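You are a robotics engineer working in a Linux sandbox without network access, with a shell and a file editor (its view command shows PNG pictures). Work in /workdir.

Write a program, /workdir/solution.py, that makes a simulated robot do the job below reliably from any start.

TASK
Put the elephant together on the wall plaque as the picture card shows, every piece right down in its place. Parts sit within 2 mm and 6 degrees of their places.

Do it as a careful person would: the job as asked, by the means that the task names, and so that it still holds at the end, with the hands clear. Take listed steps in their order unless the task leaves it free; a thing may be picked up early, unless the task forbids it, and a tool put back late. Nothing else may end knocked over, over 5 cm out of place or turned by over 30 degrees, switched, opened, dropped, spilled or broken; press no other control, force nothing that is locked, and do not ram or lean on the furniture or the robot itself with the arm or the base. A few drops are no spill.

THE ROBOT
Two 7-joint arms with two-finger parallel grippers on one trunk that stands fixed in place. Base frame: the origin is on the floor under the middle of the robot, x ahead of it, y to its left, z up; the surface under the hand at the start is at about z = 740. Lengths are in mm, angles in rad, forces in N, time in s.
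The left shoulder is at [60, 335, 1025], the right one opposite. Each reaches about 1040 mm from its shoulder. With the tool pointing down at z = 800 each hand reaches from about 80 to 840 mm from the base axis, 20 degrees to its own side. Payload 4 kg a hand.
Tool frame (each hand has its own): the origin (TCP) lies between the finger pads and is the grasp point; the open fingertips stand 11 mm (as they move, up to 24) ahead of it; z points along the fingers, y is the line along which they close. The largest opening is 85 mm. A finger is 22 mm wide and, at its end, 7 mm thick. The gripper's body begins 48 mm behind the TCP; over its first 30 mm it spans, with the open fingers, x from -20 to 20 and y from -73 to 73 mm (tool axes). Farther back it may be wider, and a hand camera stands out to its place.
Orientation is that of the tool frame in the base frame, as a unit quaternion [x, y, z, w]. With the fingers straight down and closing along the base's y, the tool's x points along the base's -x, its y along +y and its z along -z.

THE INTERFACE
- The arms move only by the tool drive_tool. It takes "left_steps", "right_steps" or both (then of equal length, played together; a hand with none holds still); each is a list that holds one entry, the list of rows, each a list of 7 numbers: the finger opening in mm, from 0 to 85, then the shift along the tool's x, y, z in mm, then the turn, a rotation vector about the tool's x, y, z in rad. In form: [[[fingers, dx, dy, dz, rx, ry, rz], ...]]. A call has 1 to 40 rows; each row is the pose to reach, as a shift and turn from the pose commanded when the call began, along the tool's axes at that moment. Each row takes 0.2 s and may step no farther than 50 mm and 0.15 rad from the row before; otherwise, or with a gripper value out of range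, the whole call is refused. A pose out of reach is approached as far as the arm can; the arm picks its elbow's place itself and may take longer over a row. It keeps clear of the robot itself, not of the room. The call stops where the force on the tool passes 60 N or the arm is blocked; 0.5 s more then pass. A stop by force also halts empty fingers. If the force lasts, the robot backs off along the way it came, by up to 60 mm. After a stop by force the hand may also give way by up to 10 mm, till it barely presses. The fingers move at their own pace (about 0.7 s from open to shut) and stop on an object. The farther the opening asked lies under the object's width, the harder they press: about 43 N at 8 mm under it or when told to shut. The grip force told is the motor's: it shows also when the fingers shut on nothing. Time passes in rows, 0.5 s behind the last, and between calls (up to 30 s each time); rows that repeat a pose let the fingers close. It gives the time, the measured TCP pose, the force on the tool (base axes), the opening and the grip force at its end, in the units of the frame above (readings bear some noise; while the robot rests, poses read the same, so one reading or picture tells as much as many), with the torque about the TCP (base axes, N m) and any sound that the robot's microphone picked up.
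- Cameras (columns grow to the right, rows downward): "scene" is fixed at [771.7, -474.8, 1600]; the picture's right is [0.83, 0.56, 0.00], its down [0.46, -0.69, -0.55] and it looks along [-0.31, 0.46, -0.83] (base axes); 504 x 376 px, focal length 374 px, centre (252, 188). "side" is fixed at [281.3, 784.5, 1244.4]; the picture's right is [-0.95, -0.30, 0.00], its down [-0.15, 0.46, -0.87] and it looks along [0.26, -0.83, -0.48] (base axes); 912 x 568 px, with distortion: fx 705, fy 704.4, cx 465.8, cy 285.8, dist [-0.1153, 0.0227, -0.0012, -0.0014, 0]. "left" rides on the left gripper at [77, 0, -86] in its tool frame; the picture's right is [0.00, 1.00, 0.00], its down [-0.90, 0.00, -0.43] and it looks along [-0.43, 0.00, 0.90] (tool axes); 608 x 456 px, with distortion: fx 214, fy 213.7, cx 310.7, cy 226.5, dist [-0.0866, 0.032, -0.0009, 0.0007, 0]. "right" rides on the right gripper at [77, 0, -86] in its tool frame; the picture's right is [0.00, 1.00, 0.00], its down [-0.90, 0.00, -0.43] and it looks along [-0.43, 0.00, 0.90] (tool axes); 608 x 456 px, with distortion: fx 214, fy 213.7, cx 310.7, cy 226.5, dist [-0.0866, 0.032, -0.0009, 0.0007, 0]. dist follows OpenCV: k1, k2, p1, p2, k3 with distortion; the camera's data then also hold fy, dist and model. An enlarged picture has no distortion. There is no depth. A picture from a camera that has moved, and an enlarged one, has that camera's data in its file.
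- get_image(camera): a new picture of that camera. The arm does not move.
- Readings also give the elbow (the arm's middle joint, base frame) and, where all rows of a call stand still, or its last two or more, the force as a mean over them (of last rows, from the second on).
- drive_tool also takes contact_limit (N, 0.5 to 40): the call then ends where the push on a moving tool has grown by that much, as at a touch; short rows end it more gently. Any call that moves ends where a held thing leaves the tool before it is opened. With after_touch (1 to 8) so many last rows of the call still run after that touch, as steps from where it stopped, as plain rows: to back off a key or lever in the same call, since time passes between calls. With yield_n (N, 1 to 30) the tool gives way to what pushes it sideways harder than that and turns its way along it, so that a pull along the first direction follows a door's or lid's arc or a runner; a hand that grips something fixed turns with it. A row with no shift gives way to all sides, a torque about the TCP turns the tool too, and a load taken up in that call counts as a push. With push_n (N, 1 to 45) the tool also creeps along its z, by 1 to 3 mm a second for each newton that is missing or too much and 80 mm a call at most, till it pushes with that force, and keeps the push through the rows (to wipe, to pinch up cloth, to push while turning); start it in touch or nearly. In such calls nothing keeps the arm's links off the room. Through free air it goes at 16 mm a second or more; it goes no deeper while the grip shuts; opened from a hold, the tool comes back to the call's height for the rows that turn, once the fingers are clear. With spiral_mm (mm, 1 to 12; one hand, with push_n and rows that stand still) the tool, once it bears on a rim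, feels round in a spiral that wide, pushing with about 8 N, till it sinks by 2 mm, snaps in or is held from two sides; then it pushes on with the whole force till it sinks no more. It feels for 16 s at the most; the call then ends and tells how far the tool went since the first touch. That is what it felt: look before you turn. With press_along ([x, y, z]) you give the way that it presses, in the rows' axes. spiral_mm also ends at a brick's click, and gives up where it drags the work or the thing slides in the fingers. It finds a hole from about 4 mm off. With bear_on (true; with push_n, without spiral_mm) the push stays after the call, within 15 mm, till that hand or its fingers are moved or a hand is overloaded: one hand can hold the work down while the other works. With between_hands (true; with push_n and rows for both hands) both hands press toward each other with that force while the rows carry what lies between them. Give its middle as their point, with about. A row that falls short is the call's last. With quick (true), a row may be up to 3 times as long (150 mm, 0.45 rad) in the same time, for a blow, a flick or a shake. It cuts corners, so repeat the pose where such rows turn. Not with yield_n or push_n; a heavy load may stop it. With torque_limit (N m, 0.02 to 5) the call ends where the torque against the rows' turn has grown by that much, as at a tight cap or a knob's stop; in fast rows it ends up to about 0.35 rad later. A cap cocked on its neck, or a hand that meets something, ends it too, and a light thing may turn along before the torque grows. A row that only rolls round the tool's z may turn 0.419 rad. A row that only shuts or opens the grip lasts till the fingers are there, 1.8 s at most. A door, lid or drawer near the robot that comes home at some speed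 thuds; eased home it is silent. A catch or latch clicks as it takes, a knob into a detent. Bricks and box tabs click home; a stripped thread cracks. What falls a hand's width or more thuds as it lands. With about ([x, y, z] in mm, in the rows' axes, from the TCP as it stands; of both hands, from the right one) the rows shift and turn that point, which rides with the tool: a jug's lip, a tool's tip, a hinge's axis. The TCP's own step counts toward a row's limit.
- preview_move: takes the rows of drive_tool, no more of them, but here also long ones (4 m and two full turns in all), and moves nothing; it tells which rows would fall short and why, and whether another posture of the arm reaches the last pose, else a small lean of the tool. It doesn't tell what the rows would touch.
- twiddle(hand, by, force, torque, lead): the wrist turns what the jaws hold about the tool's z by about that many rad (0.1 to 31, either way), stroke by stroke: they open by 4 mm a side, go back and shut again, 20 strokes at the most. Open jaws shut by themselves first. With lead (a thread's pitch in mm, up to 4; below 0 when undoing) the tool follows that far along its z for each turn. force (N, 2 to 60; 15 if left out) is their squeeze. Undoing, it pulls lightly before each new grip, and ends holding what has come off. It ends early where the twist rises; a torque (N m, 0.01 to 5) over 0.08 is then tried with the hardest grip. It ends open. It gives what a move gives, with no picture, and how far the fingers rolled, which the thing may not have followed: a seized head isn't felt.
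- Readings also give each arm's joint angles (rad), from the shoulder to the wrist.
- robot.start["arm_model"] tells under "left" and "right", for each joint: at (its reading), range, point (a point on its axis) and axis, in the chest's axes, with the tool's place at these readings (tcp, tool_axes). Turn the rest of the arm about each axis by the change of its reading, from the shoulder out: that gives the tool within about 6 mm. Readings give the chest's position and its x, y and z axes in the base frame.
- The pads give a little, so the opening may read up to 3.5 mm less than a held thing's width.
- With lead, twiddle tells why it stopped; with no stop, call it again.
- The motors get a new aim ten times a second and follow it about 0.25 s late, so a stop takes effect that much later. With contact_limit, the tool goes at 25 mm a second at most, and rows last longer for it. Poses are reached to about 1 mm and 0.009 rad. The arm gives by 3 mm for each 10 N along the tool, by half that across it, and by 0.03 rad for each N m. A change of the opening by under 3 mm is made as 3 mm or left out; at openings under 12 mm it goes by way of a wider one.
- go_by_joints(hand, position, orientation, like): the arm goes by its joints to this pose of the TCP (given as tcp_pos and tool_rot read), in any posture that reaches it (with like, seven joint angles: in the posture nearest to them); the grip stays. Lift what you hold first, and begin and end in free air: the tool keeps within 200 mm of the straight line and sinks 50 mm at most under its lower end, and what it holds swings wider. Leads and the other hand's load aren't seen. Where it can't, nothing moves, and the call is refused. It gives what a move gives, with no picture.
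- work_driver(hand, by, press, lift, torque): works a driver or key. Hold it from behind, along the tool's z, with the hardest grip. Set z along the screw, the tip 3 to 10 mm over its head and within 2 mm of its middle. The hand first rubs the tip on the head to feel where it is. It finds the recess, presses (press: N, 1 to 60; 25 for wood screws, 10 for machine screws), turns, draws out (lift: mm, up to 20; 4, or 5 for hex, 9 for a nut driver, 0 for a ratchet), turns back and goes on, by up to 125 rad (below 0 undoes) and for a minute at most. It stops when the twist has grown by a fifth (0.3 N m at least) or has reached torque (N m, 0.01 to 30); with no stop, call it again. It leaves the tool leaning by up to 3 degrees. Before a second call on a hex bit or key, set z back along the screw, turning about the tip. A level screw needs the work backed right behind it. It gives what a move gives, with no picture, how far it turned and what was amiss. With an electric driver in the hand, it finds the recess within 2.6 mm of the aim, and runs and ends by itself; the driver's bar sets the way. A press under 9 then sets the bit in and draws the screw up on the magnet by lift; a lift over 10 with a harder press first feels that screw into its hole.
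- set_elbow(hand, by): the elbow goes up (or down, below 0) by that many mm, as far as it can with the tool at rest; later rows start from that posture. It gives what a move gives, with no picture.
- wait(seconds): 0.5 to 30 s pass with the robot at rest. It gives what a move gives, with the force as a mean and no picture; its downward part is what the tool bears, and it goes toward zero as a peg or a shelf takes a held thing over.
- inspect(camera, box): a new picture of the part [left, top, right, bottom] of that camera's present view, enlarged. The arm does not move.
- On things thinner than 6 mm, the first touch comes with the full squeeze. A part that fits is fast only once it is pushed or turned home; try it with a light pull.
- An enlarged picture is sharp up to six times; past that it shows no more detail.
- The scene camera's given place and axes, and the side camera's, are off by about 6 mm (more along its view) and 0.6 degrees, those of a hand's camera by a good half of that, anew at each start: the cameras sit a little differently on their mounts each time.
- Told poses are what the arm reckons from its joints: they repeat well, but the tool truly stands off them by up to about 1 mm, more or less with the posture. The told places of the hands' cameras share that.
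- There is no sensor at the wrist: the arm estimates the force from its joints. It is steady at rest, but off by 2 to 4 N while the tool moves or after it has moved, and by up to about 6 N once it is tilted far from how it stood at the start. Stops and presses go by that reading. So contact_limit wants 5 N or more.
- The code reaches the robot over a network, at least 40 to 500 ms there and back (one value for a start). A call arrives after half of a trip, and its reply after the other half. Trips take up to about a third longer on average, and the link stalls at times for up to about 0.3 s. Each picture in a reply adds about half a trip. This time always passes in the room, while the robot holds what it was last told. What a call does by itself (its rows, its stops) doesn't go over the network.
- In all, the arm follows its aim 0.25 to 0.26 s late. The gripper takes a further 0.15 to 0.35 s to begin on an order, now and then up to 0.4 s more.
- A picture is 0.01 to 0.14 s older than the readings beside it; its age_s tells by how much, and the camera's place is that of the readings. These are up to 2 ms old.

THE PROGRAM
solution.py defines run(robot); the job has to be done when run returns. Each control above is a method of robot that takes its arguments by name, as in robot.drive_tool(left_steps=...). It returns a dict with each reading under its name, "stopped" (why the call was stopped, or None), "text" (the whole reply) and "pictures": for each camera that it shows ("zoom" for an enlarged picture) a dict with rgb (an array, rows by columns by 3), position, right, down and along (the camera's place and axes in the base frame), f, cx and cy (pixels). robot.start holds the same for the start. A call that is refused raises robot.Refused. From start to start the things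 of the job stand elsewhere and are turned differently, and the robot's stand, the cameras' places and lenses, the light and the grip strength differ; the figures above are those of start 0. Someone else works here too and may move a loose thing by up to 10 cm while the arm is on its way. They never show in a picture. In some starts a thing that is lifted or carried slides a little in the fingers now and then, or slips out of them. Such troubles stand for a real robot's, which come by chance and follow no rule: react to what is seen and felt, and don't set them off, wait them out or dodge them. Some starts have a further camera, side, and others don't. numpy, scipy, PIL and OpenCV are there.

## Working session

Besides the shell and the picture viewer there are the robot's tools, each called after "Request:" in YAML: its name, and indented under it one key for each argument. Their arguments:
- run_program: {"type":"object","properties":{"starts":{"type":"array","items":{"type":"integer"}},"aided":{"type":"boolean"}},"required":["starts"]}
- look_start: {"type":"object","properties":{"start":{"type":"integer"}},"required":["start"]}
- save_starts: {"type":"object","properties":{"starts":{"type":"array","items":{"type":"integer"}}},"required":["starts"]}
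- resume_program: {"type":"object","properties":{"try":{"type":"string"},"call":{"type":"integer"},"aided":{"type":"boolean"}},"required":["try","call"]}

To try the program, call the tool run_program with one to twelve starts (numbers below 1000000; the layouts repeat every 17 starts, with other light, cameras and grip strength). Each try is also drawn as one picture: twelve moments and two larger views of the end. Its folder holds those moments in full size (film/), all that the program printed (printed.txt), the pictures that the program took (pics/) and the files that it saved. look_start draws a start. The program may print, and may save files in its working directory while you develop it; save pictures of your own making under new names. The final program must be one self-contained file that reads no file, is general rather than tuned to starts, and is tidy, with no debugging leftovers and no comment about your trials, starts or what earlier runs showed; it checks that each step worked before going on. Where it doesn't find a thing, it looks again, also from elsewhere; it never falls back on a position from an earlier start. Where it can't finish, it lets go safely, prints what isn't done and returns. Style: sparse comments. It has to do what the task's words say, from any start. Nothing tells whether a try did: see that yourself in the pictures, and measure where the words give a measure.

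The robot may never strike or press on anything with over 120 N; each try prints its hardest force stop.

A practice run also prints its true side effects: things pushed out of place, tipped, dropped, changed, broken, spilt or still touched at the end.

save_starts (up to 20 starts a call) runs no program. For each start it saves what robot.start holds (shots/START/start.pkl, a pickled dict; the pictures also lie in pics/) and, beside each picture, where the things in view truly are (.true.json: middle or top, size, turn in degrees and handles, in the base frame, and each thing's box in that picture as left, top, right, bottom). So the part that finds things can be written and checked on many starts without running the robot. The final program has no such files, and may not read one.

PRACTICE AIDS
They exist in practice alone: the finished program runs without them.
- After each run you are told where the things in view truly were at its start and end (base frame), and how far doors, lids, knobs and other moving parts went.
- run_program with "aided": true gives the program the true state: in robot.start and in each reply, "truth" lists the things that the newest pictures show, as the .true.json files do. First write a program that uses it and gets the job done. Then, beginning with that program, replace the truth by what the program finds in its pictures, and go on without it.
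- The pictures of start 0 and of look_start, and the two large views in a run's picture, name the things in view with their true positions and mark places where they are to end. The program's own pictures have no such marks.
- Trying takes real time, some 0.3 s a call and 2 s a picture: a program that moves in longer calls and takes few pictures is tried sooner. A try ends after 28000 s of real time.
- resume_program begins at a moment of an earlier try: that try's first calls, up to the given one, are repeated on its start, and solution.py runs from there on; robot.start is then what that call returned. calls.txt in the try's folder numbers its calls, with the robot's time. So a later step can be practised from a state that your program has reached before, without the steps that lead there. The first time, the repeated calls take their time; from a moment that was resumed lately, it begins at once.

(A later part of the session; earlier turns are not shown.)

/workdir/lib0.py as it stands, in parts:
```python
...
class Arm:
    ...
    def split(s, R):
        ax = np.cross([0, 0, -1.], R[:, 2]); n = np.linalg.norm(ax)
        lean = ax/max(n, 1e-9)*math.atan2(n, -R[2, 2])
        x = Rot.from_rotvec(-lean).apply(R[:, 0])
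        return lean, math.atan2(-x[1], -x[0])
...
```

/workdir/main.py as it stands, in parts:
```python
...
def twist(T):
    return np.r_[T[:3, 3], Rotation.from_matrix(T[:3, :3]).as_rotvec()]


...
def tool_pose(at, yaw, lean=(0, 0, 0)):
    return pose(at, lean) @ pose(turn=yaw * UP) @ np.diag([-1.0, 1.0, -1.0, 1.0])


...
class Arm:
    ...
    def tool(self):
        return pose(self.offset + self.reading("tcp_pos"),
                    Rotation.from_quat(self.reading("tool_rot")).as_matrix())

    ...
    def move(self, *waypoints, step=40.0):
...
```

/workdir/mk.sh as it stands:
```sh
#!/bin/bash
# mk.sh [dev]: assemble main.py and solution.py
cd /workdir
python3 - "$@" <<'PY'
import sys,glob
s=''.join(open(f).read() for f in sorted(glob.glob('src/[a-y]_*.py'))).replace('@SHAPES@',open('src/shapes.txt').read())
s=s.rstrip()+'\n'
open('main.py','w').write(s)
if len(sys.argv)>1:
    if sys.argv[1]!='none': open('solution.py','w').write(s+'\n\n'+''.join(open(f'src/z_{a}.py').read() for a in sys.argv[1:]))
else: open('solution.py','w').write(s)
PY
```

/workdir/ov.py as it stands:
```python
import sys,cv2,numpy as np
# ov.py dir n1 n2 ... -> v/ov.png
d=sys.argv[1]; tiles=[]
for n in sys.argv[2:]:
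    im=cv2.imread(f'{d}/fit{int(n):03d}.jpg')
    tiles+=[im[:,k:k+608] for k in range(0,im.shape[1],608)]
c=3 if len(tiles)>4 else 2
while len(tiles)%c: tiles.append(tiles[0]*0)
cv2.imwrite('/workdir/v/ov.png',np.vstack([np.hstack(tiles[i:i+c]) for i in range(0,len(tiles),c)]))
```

```bash
cd /workdir && grep -n -v -e "^  c[0-9]" -e "^   pic" -e "cand" -e preview runs/008_start1/printed.txt | cut -c1-200 | sed -n '131,215p'; python3 ov.py runs/008_start1 29 47 49 56 57 61
```

```text
320:   fit104 resting_pose body pics [54, 53] share 0.99 -> [609.2  21.  754.6] yaw -88.7 tilt 0.0 d [ 0.04 -0.01 -0.01] [ 0.   -0.    0.03]
321: check_seat body seated True rel [ 0.49  0.22 -0.  ] [ 0.03  0.05 -0.  ] cpu 0.2
322: plan front leg left cost 1.5 gcost 0 w 23.8 open 46 pitch 0 target [554.  54. 786.] cpu 0.0
326:   fit105 resting_pose front leg pics [55] share 1.00 -> [610.1 334.6 748.1] yaw -9.8 tilt 0.2 d [ 0.31 -0.3  -0.56] [-0.23 -0.    0.3 ]
327:   fit106 resting_pose front leg pics [55] share 1.00 -> [610.1 334.6 748. ] yaw -9.8 tilt 0.0 d [ 0.    0.02 -0.03] [-0. -0.  0.]
328: plan front leg left cost 1.5 gcost 0 w 23.8 open 46 pitch 0 target [554.  54. 786.] cpu 0.0
332:   fit107 resting_pose front leg pics [55, 56] share 1.00 -> [610.  334.7 747.9] yaw -9.7 tilt 0.4 d [-0.08  0.09 -0.18] [0.38 0.01 0.03]
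333:   fit108 resting_pose front leg pics [55, 56] share 1.00 -> [610.  334.6 747.9] yaw -9.7 tilt 0.0 d [ 0.   -0.05  0.04] [ 0. -0. -0.]
339:   fit109 see_grip front leg pics [57] share 1.00 -> [610.  333.9 793.6] yaw -9.8 tilt 0.5 d [ 0.2  -0.08  0.19] [ 0.48 -0.26 -0.05]
340:   fit110 see_grip front leg pics [57] share 1.00 -> [610.  333.9 793.6] yaw -9.8 tilt 0.6 d [ 0.2  -0.08  0.19] [ 0.49 -0.27 -0.05]
343:   fit111 track_plaque plaque pics [58] share 0.96 -> [593.8  43.8 760. ] yaw -88.6 tilt 0.0 d [ 0.03 -0.2   0.34] [-0.01 -0.04  0.03]
345:   fit112 see_grip front leg pics [59] share 0.99 -> [554.3  54.9 791.1] yaw -88.3 tilt 0.3 d [-0.07 -0.13  0.07] [-0.18  0.02  0.28]
346:   fit113 see_grip front leg pics [59] share 1.00 -> [554.2  54.9 791.3] yaw -88.2 tilt 0.4 d [-0.1  -0.23  0.29] [-0.08  0.1   0.32]
349:   fit114 see_grip front leg pics [60] share 0.98 -> [553.5  52.5 764.2] yaw -88.8 tilt 0.3 d [-0.07 -0.04  0.06] [-0.05  0.04 -0.04]
350:   fit115 see_grip front leg pics [60] share 0.98 -> [553.5  52.5 764.3] yaw -88.7 tilt 0.3 d [-0.12 -0.08  0.12] [-0.03  0.18  0.01]
358:   fit116 track_plaque plaque pics [62] share 1.00 -> [593.8  42.9 759.9] yaw -88.7 tilt 0.0 d [ 0.92 -0.04  0.22] [-0.04 -0.   -0.05]
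359:   fit117 resting_pose front leg pics [62, 61] share 0.79 -> [553.5  53.8 754.4] yaw -88.4 tilt 0.5 d [-0.97 -0.16  0.42] [-0.49  0.01  0.32]
360:   fit118 resting_pose front leg pics [62, 61] share 0.62 -> [553.7  53.8 754.4] yaw -88.3 tilt 0.0 d [-0.03  0.11  0.05] [-0.    0.    0.08]
361: check_seat front leg seated True rel [-0.97 -0.16 -0.  ] [0.04 0.   0.32] cpu 0.2
362: plan hind leg right cost 1.9 gcost 0 w 24.5 open 47 pitch 0 target [551. -23. 786.] cpu 0.0
367:   fit119 resting_pose hind leg pics [63] share 1.00 -> [ 657.5 -165.8  747.2] yaw -148.5 tilt 0.2 d [ 1.85  1.07 -0.2 ] [ 2.97 -3.37 -0.06]
368:   fit120 resting_pose hind leg pics [63] share 1.00 -> [ 657.5 -165.8  747.2] yaw -148.5 tilt 0.0 d [-0.01  0.01 -0.02] [-0.   -0.    0.01]
369: plan hind leg right cost 1.7 gcost 0 w 24.5 open 47 pitch 0 target [551. -23. 786.] cpu 0.0
373:   fit121 resting_pose hind leg pics [63, 64] share 0.91 -> [ 657.6 -165.4  747.7] yaw -148.5 tilt 1.0 d [-0.23 -0.29  0.52] [-0.9   0.37 -0.03]
374:   fit122 resting_pose hind leg pics [63, 64] share 0.91 -> [ 657.6 -165.6  747.7] yaw -148.4 tilt 0.0 d [0.03 0.08 0.08] [-0.    0.    0.11]
380:   fit123 see_grip hind leg pics [65] share 0.95 -> [ 657.1 -166.2  792.5] yaw -148.9 tilt 0.2 d [ 0.09 -0.25 -0.11] [ 0.14 -0.13 -0.42]
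381:   fit124 see_grip hind leg pics [65] share 0.95 -> [ 657.1 -166.2  792.5] yaw -148.9 tilt 0.2 d [ 0.1  -0.25 -0.11] [ 0.16 -0.14 -0.42]
384:   fit125 track_plaque plaque pics [66] share 1.00 -> [595.   42.8 759.2] yaw -89.2 tilt 0.1 d [ 0.07  1.28 -0.48] [ 0.04 -0.04 -0.5 ]
386:   fit126 see_grip hind leg pics [67] share 0.92 -> [558.2 -19.4 791.4] yaw -88.8 tilt 0.5 d [ 0.02  0.03 -0.  ] [ 0.03  0.   -0.18]
387:   fit127 see_grip hind leg pics [67] share 0.93 -> [558.2 -19.4 791.4] yaw -88.8 tilt 0.5 d [0.02 0.03 0.  ] [ 0.06  0.   -0.18]
390:   fit128 see_grip hind leg pics [68] share 0.88 -> [558.3 -19.6 763.9] yaw -89.4 tilt 0.2 d [0.05 0.07 0.04] [-0.08 -0.07  0.09]
391:   fit129 see_grip hind leg pics [68] share 0.89 -> [558.4 -19.6 764. ] yaw -89.3 tilt 0.1 d [0.08 0.14 0.11] [-0.03 -0.35  0.16]
400:   fit130 track_plaque plaque pics [70] share 1.00 -> [595.3  42.8 759.6] yaw -89.1 tilt 0.0 d [ 0.03  0.27 -0.07] [ 0.01 -0.01  0.04]
401:   fit131 resting_pose hind leg pics [70, 69] share 0.94 -> [558.6 -19.5 754.5] yaw -88.6 tilt 0.7 d [-0.13 -0.04  0.83] [ 0.57 -0.39  0.53]
402:   fit132 resting_pose hind leg pics [70, 69] share 0.93 -> [558.4 -19.4 754.4] yaw -88.7 tilt 0.0 d [-0.02 -0.07 -0.09] [ 0.  -0.  -0.1]
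403: check_seat hind leg seated True rel [-0.21 -0.19  0.  ] [-0.01  0.01  0.43] cpu 0.2
404:ear: there is no way to take it; looking again
410:   fit133 resting_pose ear pics [71] share 1.00 -> [745.4 297.1 749.8] yaw -170.8 tilt 5.9 d [1.05 1.15 2.07] [ 5.02 -3.12  3.36]
411:   fit134 resting_pose ear pics [71] share 1.00 -> [745.7 297.7 749.5] yaw -170.5 tilt 0.0 d [-0.16 -0.13 -0.25] [ 0.   -0.    0.19]
412: spot_pieces ear: [745.7 297.7 749.5] yaw -170.5 tilt 0.0 cpu 0.1
413: plan ear left cost 1.8 gcost 0 w 30.3 open 52 pitch 0 target [622.  76. 796.] cpu 0.0
416:   fit135 resting_pose ear pics [72] share 1.00 -> [745.5 297.6 747.8] yaw -170.6 tilt 0.3 d [ 0.21  0.05 -1.69] [-0.13 -0.28 -0.16]
417:   fit136 resting_pose ear pics [72] share 1.00 -> [745.6 297.6 747.8] yaw -170.6 tilt 0.0 d [-0.02  0.01 -0.01] [-0. -0. -0.]
418: plan ear left cost 1.8 gcost 0 w 30.3 open 52 pitch 0 target [622.  76. 796.] cpu 0.0
422:   fit137 resting_pose ear pics [72, 73] share 0.91 -> [745.4 297.7 749.1] yaw -170.6 tilt 0.3 d [ 0.14 -0.07  1.33] [ 0.18 -0.28  0.05]
423:   fit138 resting_pose ear pics [72, 73] share 0.91 -> [745.5 297.7 749.1] yaw -170.6 tilt 0.0 d [-0.02 -0.01 -0.01] [ 0.   -0.   -0.02]
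429:   fit139 see_grip ear pics [74] share 0.98 -> [744.7 297.1 791.5] yaw -170.5 tilt 0.2 d [ 0.58 -0.15 -1.19] [-0.27  0.06  0.09]
430:   fit140 see_grip ear pics [74] share 0.98 -> [744.7 297.3 791.3] yaw -170.5 tilt 0.3 d [ 0.6  -0.3  -1.36] [-0.41  0.04  0.09]
433:   fit141 track_plaque plaque pics [75] share 0.91 -> [594.7  43.3 759.8] yaw -88.7 tilt 0.0 d [-0.51 -0.64  0.1 ] [-0.02  0.02  0.44]
435:   fit142 see_grip ear pics [76] share 0.95 -> [621.3  77.4 792.3] yaw -89.3 tilt 0.3 d [-0.02  0.02  0.01] [-0.05  0.05 -0.1 ]
436:   fit143 see_grip ear pics [76] share 0.95 -> [621.3  77.4 792.3] yaw -89.3 tilt 0.3 d [-0.03  0.01  0.  ] [-0.08  0.16 -0.12]
439:   fit144 see_grip ear pics [77] share 0.94 -> [620.1  77.4 785. ] yaw -88.8 tilt 0.3 d [-0.01 -0.01  0.02] [-0.06  0.03  0.07]
440:   fit145 see_grip ear pics [77] share 0.94 -> [620.1  77.4 785.1] yaw -88.8 tilt 0.2 d [-0.02 -0.    0.03] [-0.07  0.09  0.06]
449:   fit146 track_plaque plaque pics [79] share 0.98 -> [594.5  43.1 760. ] yaw -88.7 tilt 0.0 d [ 0.19 -0.16  0.3 ] [ 0.02 -0.01  0.03]
450:   fit147 resting_pose ear pics [79, 78] share 0.00 -> [620.1  77.2 771. ] yaw -88.8 tilt 0.1 d [0. 0. 0.] [-0. -0. -0.]
451:   fit148 resting_pose ear pics [79, 78] share 0.00 -> [620.1  77.2 771. ] yaw -88.8 tilt 0.0 d [ 0. -0.  0.] [ 0.  0. -0.]
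452:ear: it is not seen in its place; looking again
457: spot_pieces ear: - cpu 0.0
461: spot_pieces ear: - cpu 0.0
465: spot_pieces ear: - cpu 0.0
469: spot_pieces ear: - cpu 0.0
473: spot_pieces ear: - cpu 0.0
477: spot_pieces ear: - cpu 0.0
482: spot_pieces ear: - cpu 0.0
486: spot_pieces ear: - cpu 0.0
491: spot_pieces ear: - cpu 0.0
496: spot_pieces ear: - cpu 0.0
501: spot_pieces ear: - cpu 0.0
505: spot_pieces ear: - cpu 0.0
506:ear: cannot be found
507: plan saddle cloth right cost 3.0 gcost 1.5 w 51.6 open 74 pitch 0 target [616.  18. 796.] cpu 0.0
510:   fit149 resting_pose saddle cloth pics [92] share 1.00 -> [ 622.8 -283.2  747.2] yaw -34.5 tilt 0.7 d [-0.36  0.74  2.78] [-0.08  0.66  0.09]
511:   fit150 resting_pose saddle cloth pics [92] share 1.00 -> [ 622.9 -283.2  747.2] yaw -34.5 tilt 0.0 d [ 0.02  0.   -0.03] [-0.    0.    0.02]
512: plan saddle cloth right cost 1.5 gcost 0 w 51.6 open 74 pitch 0 target [616.  18. 794.] cpu 0.0
516:   fit151 resting_pose saddle cloth pics [92, 93] share 0.99 -> [ 622.8 -283.2  747.2] yaw -34.5 tilt 0.3 d [-0.05 -0.03  0.01] [-0.23  0.13 -0.05]
517:   fit152 resting_pose saddle cloth pics [92, 93] share 0.99 -> [ 622.8 -283.2  747.2] yaw -34.5 tilt 0.0 d [0.   0.01 0.03] [-0.    0.    0.02]
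523:   fit153 see_grip saddle cloth pics [94] share 1.00 -> [ 623.4 -283.   792.8] yaw -35.2 tilt 0.4 d [ 0.71  0.2  -0.04] [-0.37 -0.06 -0.73]
524:   fit154 see_grip saddle cloth pics [94] share 1.00 -> [ 623.4 -283.   792.8] yaw -35.2 tilt 0.4 d [ 0.71  0.19 -0.05] [-0.39 -0.06 -0.73]
527:   fit155 track_plaque plaque pics [95] share 0.89 -> [594.9  42.7 759.3] yaw -89.1 tilt 0.1 d [ 0.44  0.39 -0.39] [ 0.03 -0.05 -0.48]
529:   fit156 see_grip saddle cloth pics [96] share 0.97 -> [614.6  18.3 791.7] yaw -88.5 tilt 0.4 d [-0.    0.07  0.  ] [0.03 0.02 0.11]
530:   fit157 see_grip saddle cloth pics [96] share 0.97 -> [614.6  18.3 791.7] yaw -88.5 tilt 0.4 d [-0.01  0.08  0.01] [0.04 0.04 0.1 ]
533:   fit158 see_grip saddle cloth pics [97] share 1.00 -> [615.6  17.3 785.6] yaw -89.3 tilt 0.3 d [-0.    0.01  0.  ] [ 0.01  0.01 -0.04]
534:   fit159 see_grip saddle cloth pics [97] share 0.99 -> [615.6  17.3 785.6] yaw -89.3 tilt 0.3 d [-0.    0.01  0.01] [ 0.02  0.03 -0.05]
542:   fit160 track_plaque plaque pics [99] share 1.00 -> [595.   42.8 760.1] yaw -89.2 tilt 0.0 d [-0.07  0.09  0.35] [ 0.01 -0.04 -0.03]
543:   fit161 resting_pose saddle cloth pics [99, 98] share 0.00 -> [615.4  17.5 771.1] yaw -89.2 tilt 0.0 d [0. 0. 0.] [0. 0. 0.]
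```

View /workdir/v/ov.png

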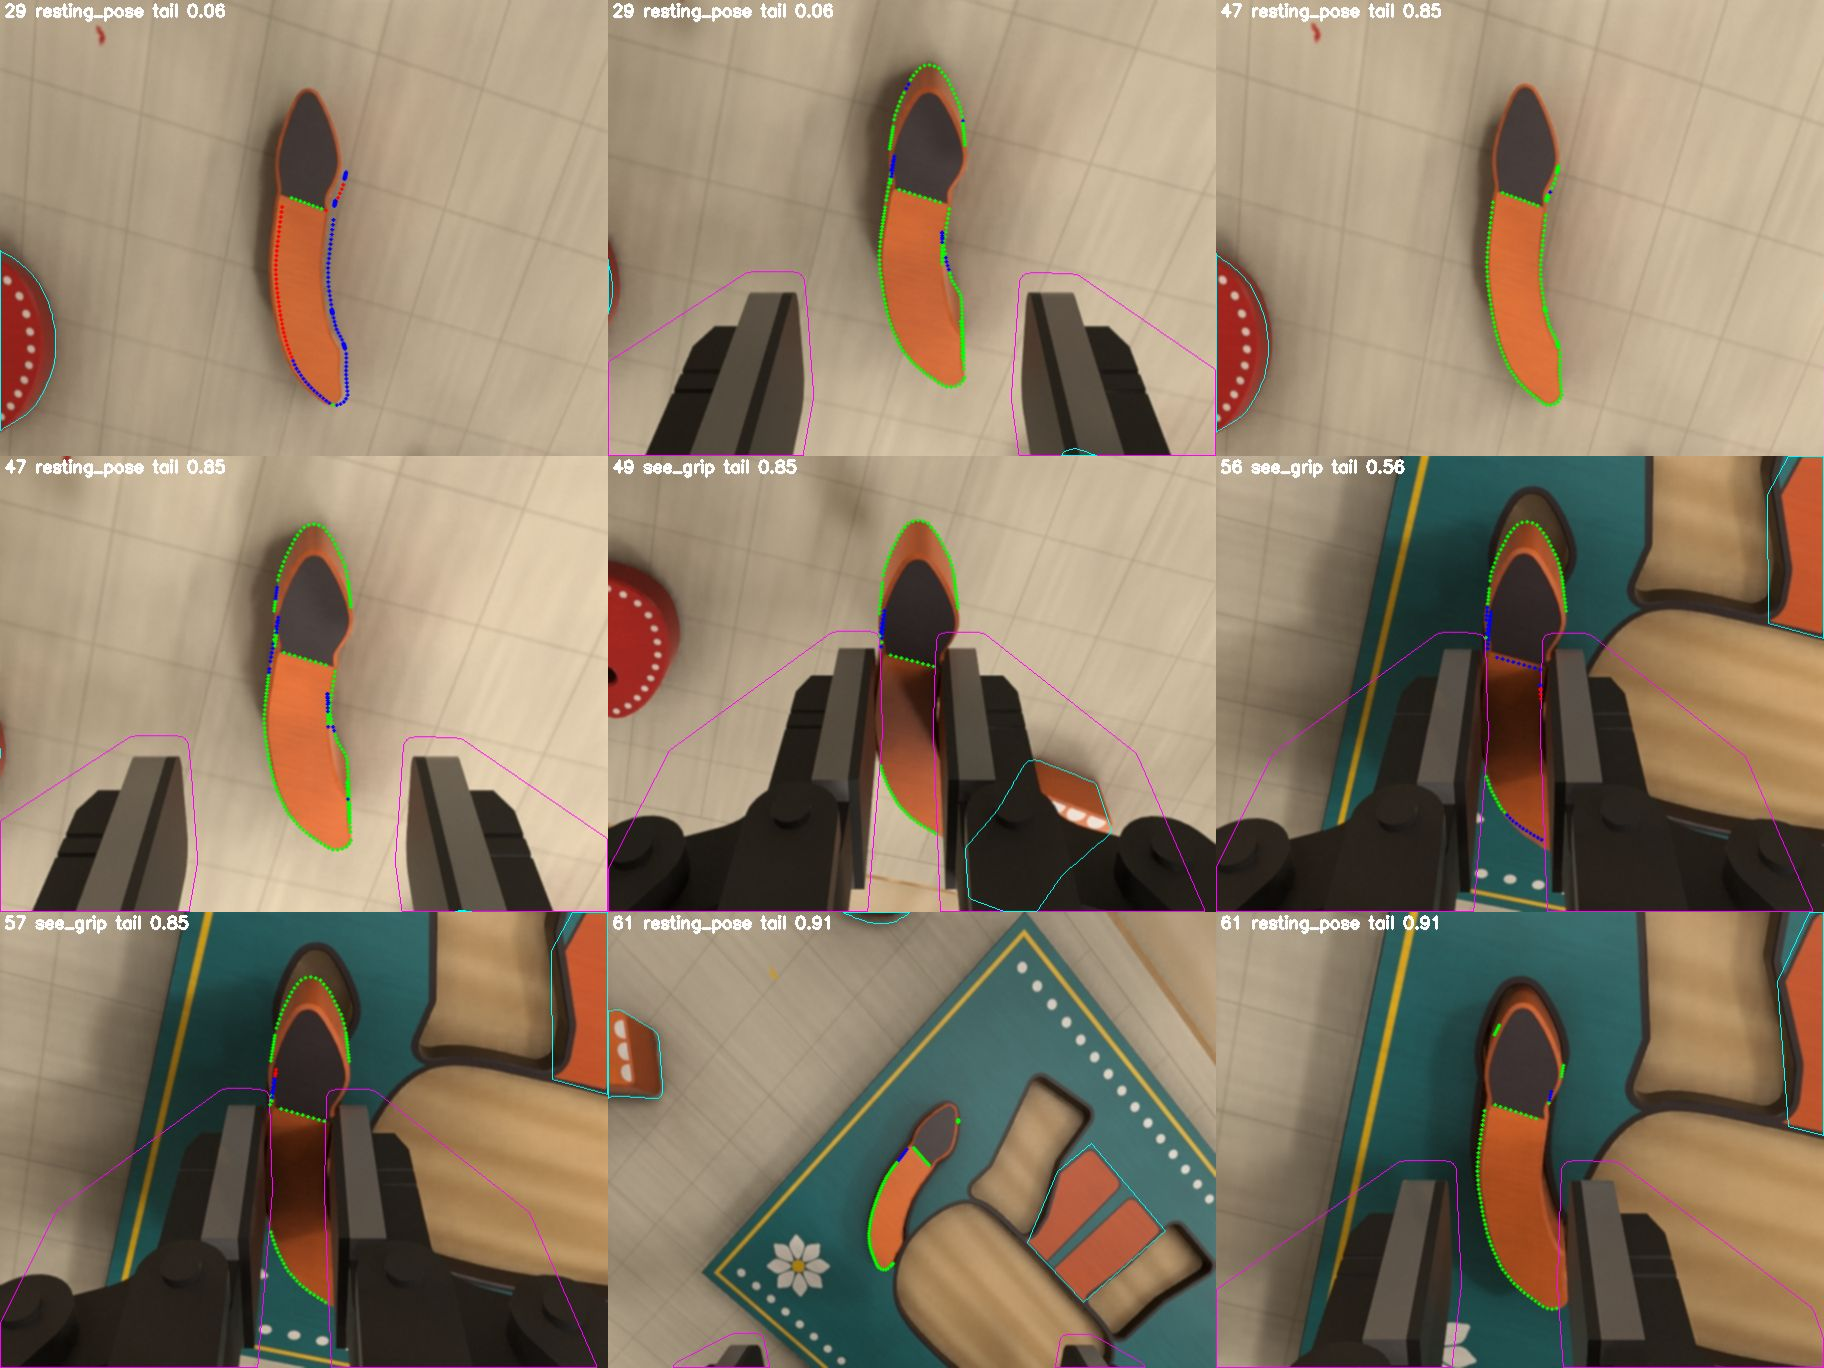

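```bash
cd /workdir && ls runs/008_start1/pics | head -8; ls runs/008_start1/pics | wc -l; sed -n '76,84p;115,121p' runs/008_start1/calls.txt | cut -c1-400; cat $(ls runs/008_start1/pics/*.json | head -3 | tail -1)
```

```text
000_left.json
000_left.png
000_right.json
000_right.png
000_scene.json
000_scene.png
000_side.json
000_side.png
274
76 110.4 s inspect
77 111.6 s drive_tool
78 111.7 s inspect
79 112.7 s drive_tool
80 114.3 s drive_tool
81 116.1 s drive_tool
82 117.0 s drive_tool
83 117.8 s drive_tool
84 118.7 s drive_tool
115 172.4 s drive_tool
116 174.0 s drive_tool
117 175.8 s drive_tool
118 177.9 s drive_tool
119 179.0 s drive_tool
120 179.8 s drive_tool
121 180.0 s inspect
{"position": [160.9, 1018.0, 1543.4], "right": [-0.9154, -0.4026, 0.0], "down": [-0.2261, 0.5141, -0.8274], "along": [0.3331, -0.7574, -0.5616], "f": 516.5, "cx": 252.0, "cy": 188.0, "age_s": 0.027}
```

```bash
cd /workdir && ls runs/008_start1/pics | sed -n '9,14p'; cat > chk1.py <<'E'
import glob,json,pickle,sys,numpy as np
np.set_printoptions(suppress=True,precision=2,linewidth=200)
d=sys.argv[1]
js=sorted(glob.glob(d+'/pics/*zoom*.json')); vs=sorted(glob.glob(d+'/view*.pkl'))
print(len(js),len(vs))
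for j,v in list(zip(js,vs))[:60]:
    J=json.load(open(j)); V=pickle.load(open(v,'rb')); T=V['tool']
    A=np.array([J['right'],J['down'],J['along']]).T
    CA=np.array([[0, 1, 0], [-0.9026, 0, -0.4305], [-0.4305, 0, 0.9026]]).T
    from scipy.spatial.transform import Rotation as R
    Rt=A@CA.T
    print(j[-16:],V['hand'],J['age_s'],np.array(J['position'])-T[:3,3]-Rt@[77,0,-86.3], np.degrees(R.from_matrix(Rt@T[:3,:3].T).as_rotvec()))
E
python3 chk1.py runs/008_start1
```

```text
003_zoom.json
003_zoom.png
006_zoom.json
006_zoom.png
008_zoom.json
008_zoom.png
133 133
cs/003_zoom.json left 0.016 [ 0.37 -0.61  1.29] [-0.08 -0.15 -0.07]
cs/006_zoom.json left 0.033 [ 0.34 -0.77  1.45] [-0.06 -0.07 -0.02]
cs/008_zoom.json left 0.046 [-0.23 -1.31  0.48] [-0.07  0.09  0.02]
cs/011_zoom.json left 0.039 [ 0.19 -0.53  1.47] [ 0.02 -0.09 -0.05]
cs/013_zoom.json left 0.034 [ 0.01 -0.63  1.4 ] [ 0.02 -0.08 -0.02]
cs/023_zoom.json right 0.037 [-0.07  0.16 -0.46] [ 0.03 -0.06  0.03]
cs/026_zoom.json right 0.031 [ 0.22 -0.19  0.19] [-0.04  0.06  0.05]
cs/029_zoom.json right 0.029 [-0.31 -0.33  0.05] [ 0.   -0.07  0.02]
cs/031_zoom.json right 0.038 [ 0.02 -1.32 -1.  ] [ 0.06  0.   -0.03]
cs/040_zoom.json left 0.03 [ 0.01 -0.97  0.64] [ 0.01 -0.03  0.01]
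cs/044_zoom.json right 0.028 [-0.42  0.27 -0.29] [-0.1   0.06  0.14]
cs/048_zoom.json left 0.044 [-0.56 -1.    0.72] [-0.01 -0.09 -0.09]
cs/051_zoom.json left 0.035 [ 0.44 -0.55  1.47] [ 0.01 -0.04  0.06]
cs/056_zoom.json left 0.025 [-0.01 -0.94  0.82] [-0.05  0.1   0.03]
cs/058_zoom.json left 0.037 [-0.12 -0.71  0.95] [0.01 0.05 0.05]
cs/062_zoom.json left 0.032 [ 0.13 -0.34  1.17] [-0.07 -0.04  0.01]
cs/066_zoom.json left 0.022 [ 0.54 -0.59  1.55] [ 0.  -0.1  0. ]
cs/069_zoom.json left 0.015 [ 0.11 -0.73  1.11] [-0.05 -0.12  0.02]
cs/072_zoom.json left 0.04 [ 0.4  -0.89  1.22] [-0.02  0.03  0.02]
cs/077_zoom.json left 0.024 [-0.21 -0.78  1.15] [-0.01 -0.04  0.09]
cs/079_zoom.json left 0.037 [ 0.07 -0.04  1.22] [ 0.03 -0.08  0.06]
cs/083_zoom.json left 0.02 [ 0.03 -0.74  1.26] [-0.02 -0.01  0.07]
cs/089_zoom.json left 0.031 [ 0.35 -0.5   1.32] [-0.04 -0.15  0.04]
cs/091_zoom.json left 0.015 [-0.53 -0.95  0.99] [-0.14  0.06  0.06]
cs/092_zoom.json left 0.028 [-0.47 -0.91  1.56] [-0.13  0.01  0.08]
cs/095_zoom.json left 0.022 [ 0.22 -0.62  1.75] [0.03 0.   0.01]
cs/103_zoom.json left 0.035 [ 0.24 -0.89  1.17] [-0.   -0.08  0.04]
cs/105_zoom.json left 0.016 [ 0.47 -0.38  1.08] [ 0.01 -0.13  0.1 ]
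cs/113_zoom.json left 0.017 [-0.27 -0.84  1.13] [-0.08 -0.06 -0.07]
cs/115_zoom.json left 0.034 [-0.44 -0.97  0.15] [-0.09  0.03 -0.  ]
cs/121_zoom.json right 0.035 [-0.19 -0.28  0.35] [-0.01  0.01  0.06]
cs/125_zoom.json right 0.037 [-0.48 -0.35  0.51] [-0.05 -0.05 -0.06]
cs/130_zoom.json right 0.018 [-0.11 -0.03  0.43] [ 0.06 -0.05  0.03]
cs/133_zoom.json right 0.026 [-0.44  0.41  1.45] [ 0.07  0.02 -0.04]
cs/134_zoom.json right 0.038 [ 0.04 -0.49  0.62] [ 0.1   0.08 -0.11]
cs/136_zoom.json right 0.018 [-0.32 -0.22 -0.02] [-0.09 -0.06  0.07]
cs/144_zoom.json right 0.049 [-0.16 -0.1   0.67] [-0.02 -0.12  0.04]
cs/146_zoom.json right 0.018 [-0.37 -0.16  0.38] [-0.06 -0.05  0.05]
cs/149_zoom.json right 0.024 [-0.42  0.03  0.58] [-0.07 -0.   -0.01]
cs/152_zoom.json right 0.036 [-0.74 -0.27  0.47] [ 0.14 -0.34  0.01]
cs/158_zoom.json right 0.018 [-0.94 -0.68  0.46] [ 0.03 -0.08  0.01]
cs/160_zoom.json right 0.045 [-0.42 -0.23  0.58] [0.12 0.03 0.07]
cs/161_zoom.json right 0.048 [-0.33 -0.41  0.69] [0.14 0.03 0.08]
cs/164_zoom.json right 0.038 [-0.59 -0.15  0.42] [ 0.09 -0.05 -0.  ]
cs/170_zoom.json right 0.026 [-0.45 -0.02  0.43] [-0.02  0.04  0.1 ]
cs/172_zoom.json right 0.029 [-0.86  0.45  0.47] [0.02 0.06 0.06]
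cs/177_zoom.json left 0.015 [ 0.31 -0.84  1.44] [-0.07 -0.21  0.07]
cs/180_zoom.json left 0.028 [ 0.19 -0.93  1.33] [-0.01 -0.1  -0.02]
cs/186_zoom.json left 0.022 [ 0.31 -0.7   1.54] [-0.03  0.03  0.01]
cs/189_zoom.json left 0.025 [-0.02 -0.98  1.69] [-0.04 -0.12  0.01]
cs/190_zoom.json left 0.028 [-0.07 -0.9   1.81] [-0.05 -0.12 -0.03]
cs/192_zoom.json left 0.042 [ 0.43 -0.71  1.43] [-0.06 -0.12 -0.06]
cs/198_zoom.json left 0.016 [ 0.36 -0.91  1.25] [-0.03 -0.08  0.05]
cs/200_zoom.json left 0.042 [-0.07 -1.43  1.08] [-0.12 -0.04  0.06]
cs/203_zoom.json left 0.032 [ 0.25 -0.83  1.4 ] [-0.17 -0.02 -0.02]
cs/207_zoom.json left 0.015 [-0.01 -0.67  1.41] [-0.05 -0.12  0.01]
cs/212_zoom.json left 0.029 [ 0.44 -0.72  0.98] [-0.06  0.01  0.01]
cs/214_zoom.json left 0.038 [ 0.11 -1.21  1.25] [-0.13  0.03  0.07]
cs/215_zoom.json left 0.041 [ 0.23 -1.36  1.37] [-0.12  0.02  0.1 ]
cs/217_zoom.json left 0.034 [-0.31 -0.43  0.81] [ 0.03 -0.02  0.04]
```

```bash
cd /workdir && cat > chk2.py <<'E'
import glob,json,pickle,sys,re,numpy as np
np.set_printoptions(suppress=True,precision=2,linewidth=200)
d=sys.argv[1]
js=sorted(glob.glob(d+'/pics/*zoom*.json')); vs=sorted(glob.glob(d+'/view*.pkl'))
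L=open(d+'/printed.txt').read().split('\n')
miss={};last=None;k=0
for l in L:
    m=re.match(r'  c\d+ .* miss \[(.*?)\]',l)
    if m: last=np.array(m.group(1).split(),float);k=0
    m=re.match(r'   pic(\d+)',l)
    if m: miss[int(m.group(1))]=(last,k);k+=1
CA=np.array([[0, 1, 0], [-0.9026, 0, -0.4305], [-0.4305, 0, 0.9026]]).T
D={'left':[],'right':[]}
for i,(j,v) in enumerate(zip(js,vs)):
    J=json.load(open(j)); V=pickle.load(open(v,'rb')); T=V['tool']
    A=np.array([J['right'],J['down'],J['along']]).T; Rt=A@CA.T
    D[V['hand']].append(np.r_[np.array(J['position'])-T[:3,3]-Rt@[77,0,-86.3],miss[i+1][0],miss[i+1][1]])
for h in D:
    a=np.array(D[h]); a=a[np.abs(a[:,3:6]).max(1)<3]
    for c in range(3):
        p=np.polyfit(a[:,3+c],a[:,c],1); print(h,c,'sd diff',a[:,c].std().round(2),'sd miss',a[:,3+c].std().round(2),'slope',p,'resid',(a[:,c]-np.polyval(p,a[:,3+c])).std().round(2),'sd final',(a[:,c]+a[:,3+c]).std().round(2))
E
python3 chk2.py runs/008_start1; cat exp3.py | head -60
```

```text
left 0 sd diff 0.26 sd miss 0.68 slope [-0.17  0.11] resid 0.23 sd final 0.61
left 1 sd diff 0.29 sd miss 0.67 slope [-0.08 -0.78] resid 0.29 sd final 0.68
left 2 sd diff 0.37 sd miss 0.69 slope [-0.16  1.23] resid 0.35 sd final 0.68
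right 0 sd diff 0.29 sd miss 0.57 slope [-0.1 -0.2] resid 0.28 sd final 0.58
right 1 sd diff 0.35 sd miss 0.54 slope [-0.09 -0.26] resid 0.35 sd final 0.6
right 2 sd diff 0.38 sd miss 0.88 slope [-0.16  0.28] resid 0.35 sd final 0.82
def run(robot):
    T = {t['name']: t for t in robot.start['truth']}
    L, Rr = Arm(robot, 'left'), Arm(robot, 'right')
    out = []
    def shot(a, tag, box=None):
        r = robot.get_image(camera=a.hand) if box is None else robot.inspect(camera=a.hand, box=box)
        out.append((tag, a.hand, r, a.last))
    def zoom(k, cy=226):
        return [int(311-304/k), int(cy-228/k), int(311+304/k), int(cy+228/k)]
    pl = np.array(T['wall plaque']['centre']); pl[2] = 760
    Rr.move([400, -330, 1000])
    for a, sg in ((L, 1), (Rr, -1)):
        for yaw, pitch, d, dy in [(0.8, 0, 240, 0), (1.6, 0.5, 240, 0), (3.14, -0.3, 230, 40), (3.14, 0.6, 240, -40), (4.7, 0.5, 240, 0)]:
            R = tool(sg*yaw, pitch)
            a.aim(pl + R[:, 0]*[1, 1, 0]*-25 + [0, dy, 0], d, sg*yaw, pitch, hold=2)
            shot(a, 'plaque', zoom(1.7, 190))
        if a is L:
            a.aim(pl + [-30, 0, 0], 170, math.pi, -0.33, hold=2)
            shot(a, 'pocket', zoom(3, 214))
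            shot(a, 'pocket', zoom(6, 226))
            names = ['body piece', 'front leg piece', 'tail piece', 'ear piece']
        else:
            names = ['head piece', 'trunk piece', 'hind leg piece', 'saddle cloth piece', 'mirror boss']
        for n in names:
            c = np.array(T[n]['centre']); c[2] = 758
            far = c[0] > 700
            views = [(0.7, -0.33), (1.7, -0.1), (3.14, 0.25), (4.6, -0.1)] if far else [(0.7, -0.33), (2.0, -0.25), (3.5, -0.1), (5.0, -0.33)]
            for yaw, pitch in views[::1 if names.index(n) % 2 == 0 else -1]:
                a.aim(c, 175, sg*yaw, pitch, hold=2)
                shot(a, n, zoom({'body piece': 3.5, 'mirror boss': 6, 'ear piece': 6}.get(n, 5), 222))
        a.move([560, sg*250, 900], sg*1.5, 0.2); a.move([400, sg*200, 900], sg*1.5, 0)
        for op in (85, 58, 30, 12, 0):
            a.move([400, sg*200, 775], op=op, hold=6)
            if a is L: shot(a, 'fingers%d' % op, [111, 130, 511, 430])
            r = a.move([400, sg*200, 745], contact_limit=6, step=3)
            r = robot.wait(seconds=0.5); a.last = r
            print('touch', op, r[a.hand+'_tcp_pos'], r[a.hand+'_ft_force'], r[a.hand+'_opening'])
            a.move([400, sg*200, 775])
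        a.move([400, sg*330, 1000], op=85)
    pickle.dump(out, open('exp.pkl', 'wb'))
```

```bash
cd /workdir && cat > src/z_exp.py <<'E'
np.set_printoptions(suppress=True, precision=2, linewidth=200)
def run(robot):
    for hand, at, yaw in (('left', (594, -51, 830), 0.3), ('right', (620, 140, 830), -3.4)):
        a = Arm(robot, hand); o = Arm(robot, 'right' if hand == 'left' else 'left')
        if hand == 'left': o.move(tool_pose((400, -380, 1000), -1))
        a.move(tool_pose(at, yaw))
        a.reply = robot.wait(seconds=1)
        T0 = a.tool; cmd = np.zeros(3)
        def step(d, hold=2, n=1, **k):
            nonlocal cmd
            v = T0[:3,:3].T @ np.array(d, float)
            rows = [[85, *map(float, v*(i+1)/n), 0, 0, 0] for i in range(n)]
            rows += [rows[-1]]*hold
            a.reply = robot.drive_tool(**{hand+'_steps': [rows]}, **k); cmd = cmd + d
            e = a.tool[:3,3]-T0[:3,3]-cmd
            r = np.degrees(twist(a.tool@np.linalg.inv(T0))[3:])
            s = ''
            if k.pop('w', True):
                for _ in range(2):
                    a.reply = robot.wait(seconds=0.5); s += f" {a.tool[:3,3]-T0[:3,3]-cmd}"
            print(hand, d, hold, k, 'err', e, r, 'later', s)
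        for _ in range(5): step((0,0,-3))
        step((0,0,15), n=2)
        for _ in range(3): step((0,0,-3), hold=0)
        step((0,0,-10), n=5, contact_limit=7)
        step((0,0,19), n=2)
        step((0,0,-15), n=2)
        for _ in range(4): step((0.4,0,0))
        for _ in range(4): step((0,-0.4,0))
        for _ in range(3): step((-0.5,0.5,-1.5))
        step((0,0,-10), n=5, contact_limit=7)
        a.move(tool_pose((400, 380*a.side, 1000), a.side))
E
./mk.sh exp
```

```text
(no output)
```

Request:
run_program:
  starts: [1]
  aided: true

```text
start 1: the program crashed; ended at 102 s after 79 calls; force stops 0; side effects: none; picture: runs/009_start1/film.png
truly, at the start (base frame, mm): body piece middle [489.0, 318.0, 762.0], turned 108.0 degrees; head piece middle [523.0, -143.0, 762.0], turned 11.0 degrees; trunk piece middle [499.0, -290.0, 756.0], turned -80.0 degrees; front leg piece middle [610.0, 336.0, 756.0], turned -10.0 degrees; hind leg piece middle [658.0, -164.0, 756.0], turned -148.0 degrees; tail piece middle [667.0, 259.0, 756.0], turned -2.0 degrees; ear piece middle [744.0, 300.0, 753.0], turned -171.0 degrees; saddle cloth piece middle [621.0, -284.0, 753.0], turned -34.0 degrees; mirror boss middle [728.0, -195.0, 757.0], turned -54.0 degrees; wall plaque middle [590.0, 40.0, 754.0], turned -90.0 degrees; cream project board middle [640.0, 40.0, 744.0], turned -90.0 degrees
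truly, at the end (base frame, mm): body piece middle [489.0, 318.0, 762.0], turned 108.0 degrees; head piece middle [523.0, -143.0, 762.0], turned 11.0 degrees; trunk piece middle [499.0, -290.0, 756.0], turned -80.0 degrees; front leg piece middle [610.0, 336.0, 756.0], turned -10.0 degrees; hind leg piece middle [658.0, -164.0, 756.0], turned -148.0 degrees; tail piece middle [667.0, 259.0, 756.0], turned -2.0 degrees; ear piece middle [744.0, 300.0, 753.0], turned -171.0 degrees; saddle cloth piece middle [621.0, -284.0, 753.0], turned -34.0 degrees; mirror boss middle [728.0, -195.0, 757.0], turned -54.0 degrees; cream project board middle [640.0, 40.0, 744.0], turned -90.0 degrees; wall plaque middle [590.0, 40.0, 754.0], turned -90.0 degrees; picture card middle [922.0, 34.0, 873.0], turned -91.0 degrees
 -3) 0 {} err [ 0.7  0.1 -0.7] [0.11 0.02 0.  ] later  [ 0.9  0.  -0.3] [ 0.8  0.  -0.5]
left (0, 0, -10) 2 {'contact_limit': 7} err [ 0.6  0.4 -0.1] [-0. -0.  0.] later  [0.7 0.3 0. ] [0.7 0.3 0. ]
left (0, 0, 19) 2 {} err [0.6 0.3 0.1] [-0. -0.  0.] later  [ 0.5  0.3 -0.1] [0.5 0.3 0. ]
left (0, 0, -15) 2 {} err [ 0.2  0.1 -0.2] [-0. -0.  0.] later  [0.3 0.  0.1] [0.3 0.1 0. ]
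left (0.4, 0, 0) 2 {} err [-0.1  0.1  0.1] [-0. -0.  0.] later  [-0.1  0.1  0.1] [-0.1  0.1  0.1]
left (0.4, 0, 0) 2 {} err [ 0.5  0.5 -0.3] [-0. -0.  0.] later  [ 0.5  0.4 -0.1] [ 0.5  0.4 -0.2]
left (0.4, 0, 0) 2 {} err [ 0.1  0.4 -0.1] [-0. -0.  0.] later  [ 0.1  0.4 -0.1] [ 0.1  0.4 -0.1]
left (0.4, 0, 0) 2 {} err [-0.3  0.4 -0.1] [-0. -0.  0.] later  [-0.3  0.4 -0.1] [-0.3  0.4 -0.1]
left (0, -0.4, 0) 2 {} err [ 0.1 -0.1 -0.1] [-0. -0.  0.] later  [ 0.1 -0.1  0. ] [ 0.1 -0.  -0.1]
left (0, -0.4, 0) 2 {} err [ 0.1  0.3 -0.1] [-0. -0.  0.] later  [ 0.1  0.3 -0.1] [ 0.1  0.4 -0.1]
left (0, -0.4, 0) 2 {} err [ 0.7 -0.1 -0.2] [-0. -0.  0.] later  [ 0.7 -0.1  0. ] [ 0.7 -0.1 -0.1]
left (0, -0.4, 0) 2 {} err [ 0.7  0.3 -0.1] [-0. -0.  0.] later  [ 0.7  0.3 -0.1] [0.7 0.2 0. ]
left (-0.5, 0.5, -1.5) 2 {} err [ 0.8 -0.2  0.1] [-0. -0.  0.] later  [ 0.8 -0.1  0. ] [ 0.8 -0.1  0. ]
left (-0.5, 0.5, -1.5) 2 {} err [0.6 0.1 0.4] [-0. -0.  0.] later  [0.6 0.1 0.3] [0.6 0.1 0.3]
left (-0.5, 0.5, -1.5) 2 {} err [ 0.8 -0.3 -0.2] [-0. -0.  0.] later  [ 0.8 -0.3 -0.2] [ 0.8 -0.3 -0.2]
left (0, 0, -10) 2 {'contact_limit': 7} err [ 0.9  0.1 -0.1] [-0. -0.  0.] later  [ 0.8  0.1 -0.1] [ 0.8  0.1 -0.1]
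Traceback (most recent call last):
  File "solution.py", line 1350, in run
    a.move(tool_pose(at, yaw))
    ~~~~~~^^^^^^^^^^^^^^^^^^^^
  File "solution.py", line 689, in move
    if self.drive(poses[first:first + 20]):
       ~~~~~~~~~~^^^^^^^^^^^^^^^^^^^^^^^^^
  File "solution.py", line 680, in drive
    self.reply = self.robot.drive_tool(**self.rows(poses), **options)
                 ~~~~~~~~~~~~~~~~~~~~~^^^^^^^^^^^^^^^^^^^^^^^^^^^^^^^
Refused: row 1 steps farther than a row can; nothing moved
```

```bash
cd /workdir && cat $(ls -d runs/* | tail -1)/printed.txt
```

```text
left (0, 0, -3) 2 {} err [ 0.2 -0.2 -0.4] [-0. -0.  0.] later  [ 0.2 -0.3 -0.1] [ 0.2 -0.2 -0.2]
left (0, 0, -3) 2 {} err [ 0.3 -0.3 -0.3] [-0. -0.  0.] later  [ 0.3 -0.3 -0.2] [ 0.3 -0.3 -0.3]
left (0, 0, -3) 2 {} err [-0.1  0.6 -0.4] [-0. -0.  0.] later  [-0.1  0.5 -0.3] [-0.1  0.5 -0.3]
left (0, 0, -3) 2 {} err [0.3 0.1 0.2] [-0. -0.  0.] later  [0.2 0.2 0.3] [0.2 0.2 0.2]
left (0, 0, -3) 2 {} err [0.2 0.2 0.1] [-0. -0.  0.] later  [0.2 0.2 0.2] [0.2 0.2 0.1]
left (0, 0, 15) 2 {} err [0.5 0.2 0.1] [-0. -0.  0.] later  [0.5 0.2 0.1] [0.5 0.2 0.1]
left (0, 0, -3) 0 {} err [ 0.6  0.2 -0.5] [0.11 0.02 0.  ] later  [ 0.8  0.2 -0.1] [ 0.8  0.2 -0.3]
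left (0, 0, -3) 0 {} err [ 0.5  0.2 -0.6] [0.11 0.02 0.  ] later  [0.7 0.  0. ] [ 0.7  0.1 -0.1]
left (0, 0, -3) 0 {} err [ 0.7  0.1 -0.7] [0.11 0.02 0.  ] later  [ 0.9  0.  -0.3] [ 0.8  0.  -0.5]
left (0, 0, -10) 2 {'contact_limit': 7} err [ 0.6  0.4 -0.1] [-0. -0.  0.] later  [0.7 0.3 0. ] [0.7 0.3 0. ]
left (0, 0, 19) 2 {} err [0.6 0.3 0.1] [-0. -0.  0.] later  [ 0.5  0.3 -0.1] [0.5 0.3 0. ]
left (0, 0, -15) 2 {} err [ 0.2  0.1 -0.2] [-0. -0.  0.] later  [0.3 0.  0.1] [0.3 0.1 0. ]
left (0.4, 0, 0) 2 {} err [-0.1  0.1  0.1] [-0. -0.  0.] later  [-0.1  0.1  0.1] [-0.1  0.1  0.1]
left (0.4, 0, 0) 2 {} err [ 0.5  0.5 -0.3] [-0. -0.  0.] later  [ 0.5  0.4 -0.1] [ 0.5  0.4 -0.2]
left (0.4, 0, 0) 2 {} err [ 0.1  0.4 -0.1] [-0. -0.  0.] later  [ 0.1  0.4 -0.1] [ 0.1  0.4 -0.1]
left (0.4, 0, 0) 2 {} err [-0.3  0.4 -0.1] [-0. -0.  0.] later  [-0.3  0.4 -0.1] [-0.3  0.4 -0.1]
left (0, -0.4, 0) 2 {} err [ 0.1 -0.1 -0.1] [-0. -0.  0.] later  [ 0.1 -0.1  0. ] [ 0.1 -0.  -0.1]
left (0, -0.4, 0) 2 {} err [ 0.1  0.3 -0.1] [-0. -0.  0.] later  [ 0.1  0.3 -0.1] [ 0.1  0.4 -0.1]
left (0, -0.4, 0) 2 {} err [ 0.7 -0.1 -0.2] [-0. -0.  0.] later  [ 0.7 -0.1  0. ] [ 0.7 -0.1 -0.1]
left (0, -0.4, 0) 2 {} err [ 0.7  0.3 -0.1] [-0. -0.  0.] later  [ 0.7  0.3 -0.1] [0.7 0.2 0. ]
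left (-0.5, 0.5, -1.5) 2 {} err [ 0.8 -0.2  0.1] [-0. -0.  0.] later  [ 0.8 -0.1  0. ] [ 0.8 -0.1  0. ]
left (-0.5, 0.5, -1.5) 2 {} err [0.6 0.1 0.4] [-0. -0.  0.] later  [0.6 0.1 0.3] [0.6 0.1 0.3]
left (-0.5, 0.5, -1.5) 2 {} err [ 0.8 -0.3 -0.2] [-0. -0.  0.] later  [ 0.8 -0.3 -0.2] [ 0.8 -0.3 -0.2]
left (0, 0, -10) 2 {'contact_limit': 7} err [ 0.9  0.1 -0.1] [-0. -0.  0.] later  [ 0.8  0.1 -0.1] [ 0.8  0.1 -0.1]
Traceback (most recent call last):
  File "solution.py", line 1350, in run
    a.move(tool_pose(at, yaw))
    ~~~~~~^^^^^^^^^^^^^^^^^^^^
  File "solution.py", line 689, in move
    if self.drive(poses[first:first + 20]):
       ~~~~~~~~~~^^^^^^^^^^^^^^^^^^^^^^^^^
  File "solution.py", line 680, in drive
    self.reply = self.robot.drive_tool(**self.rows(poses), **options)
                 ~~~~~~~~~~~~~~~~~~~~~^^^^^^^^^^^^^^^^^^^^^^^^^^^^^^^
Refused: row 1 steps farther than a row can; nothing moved
```

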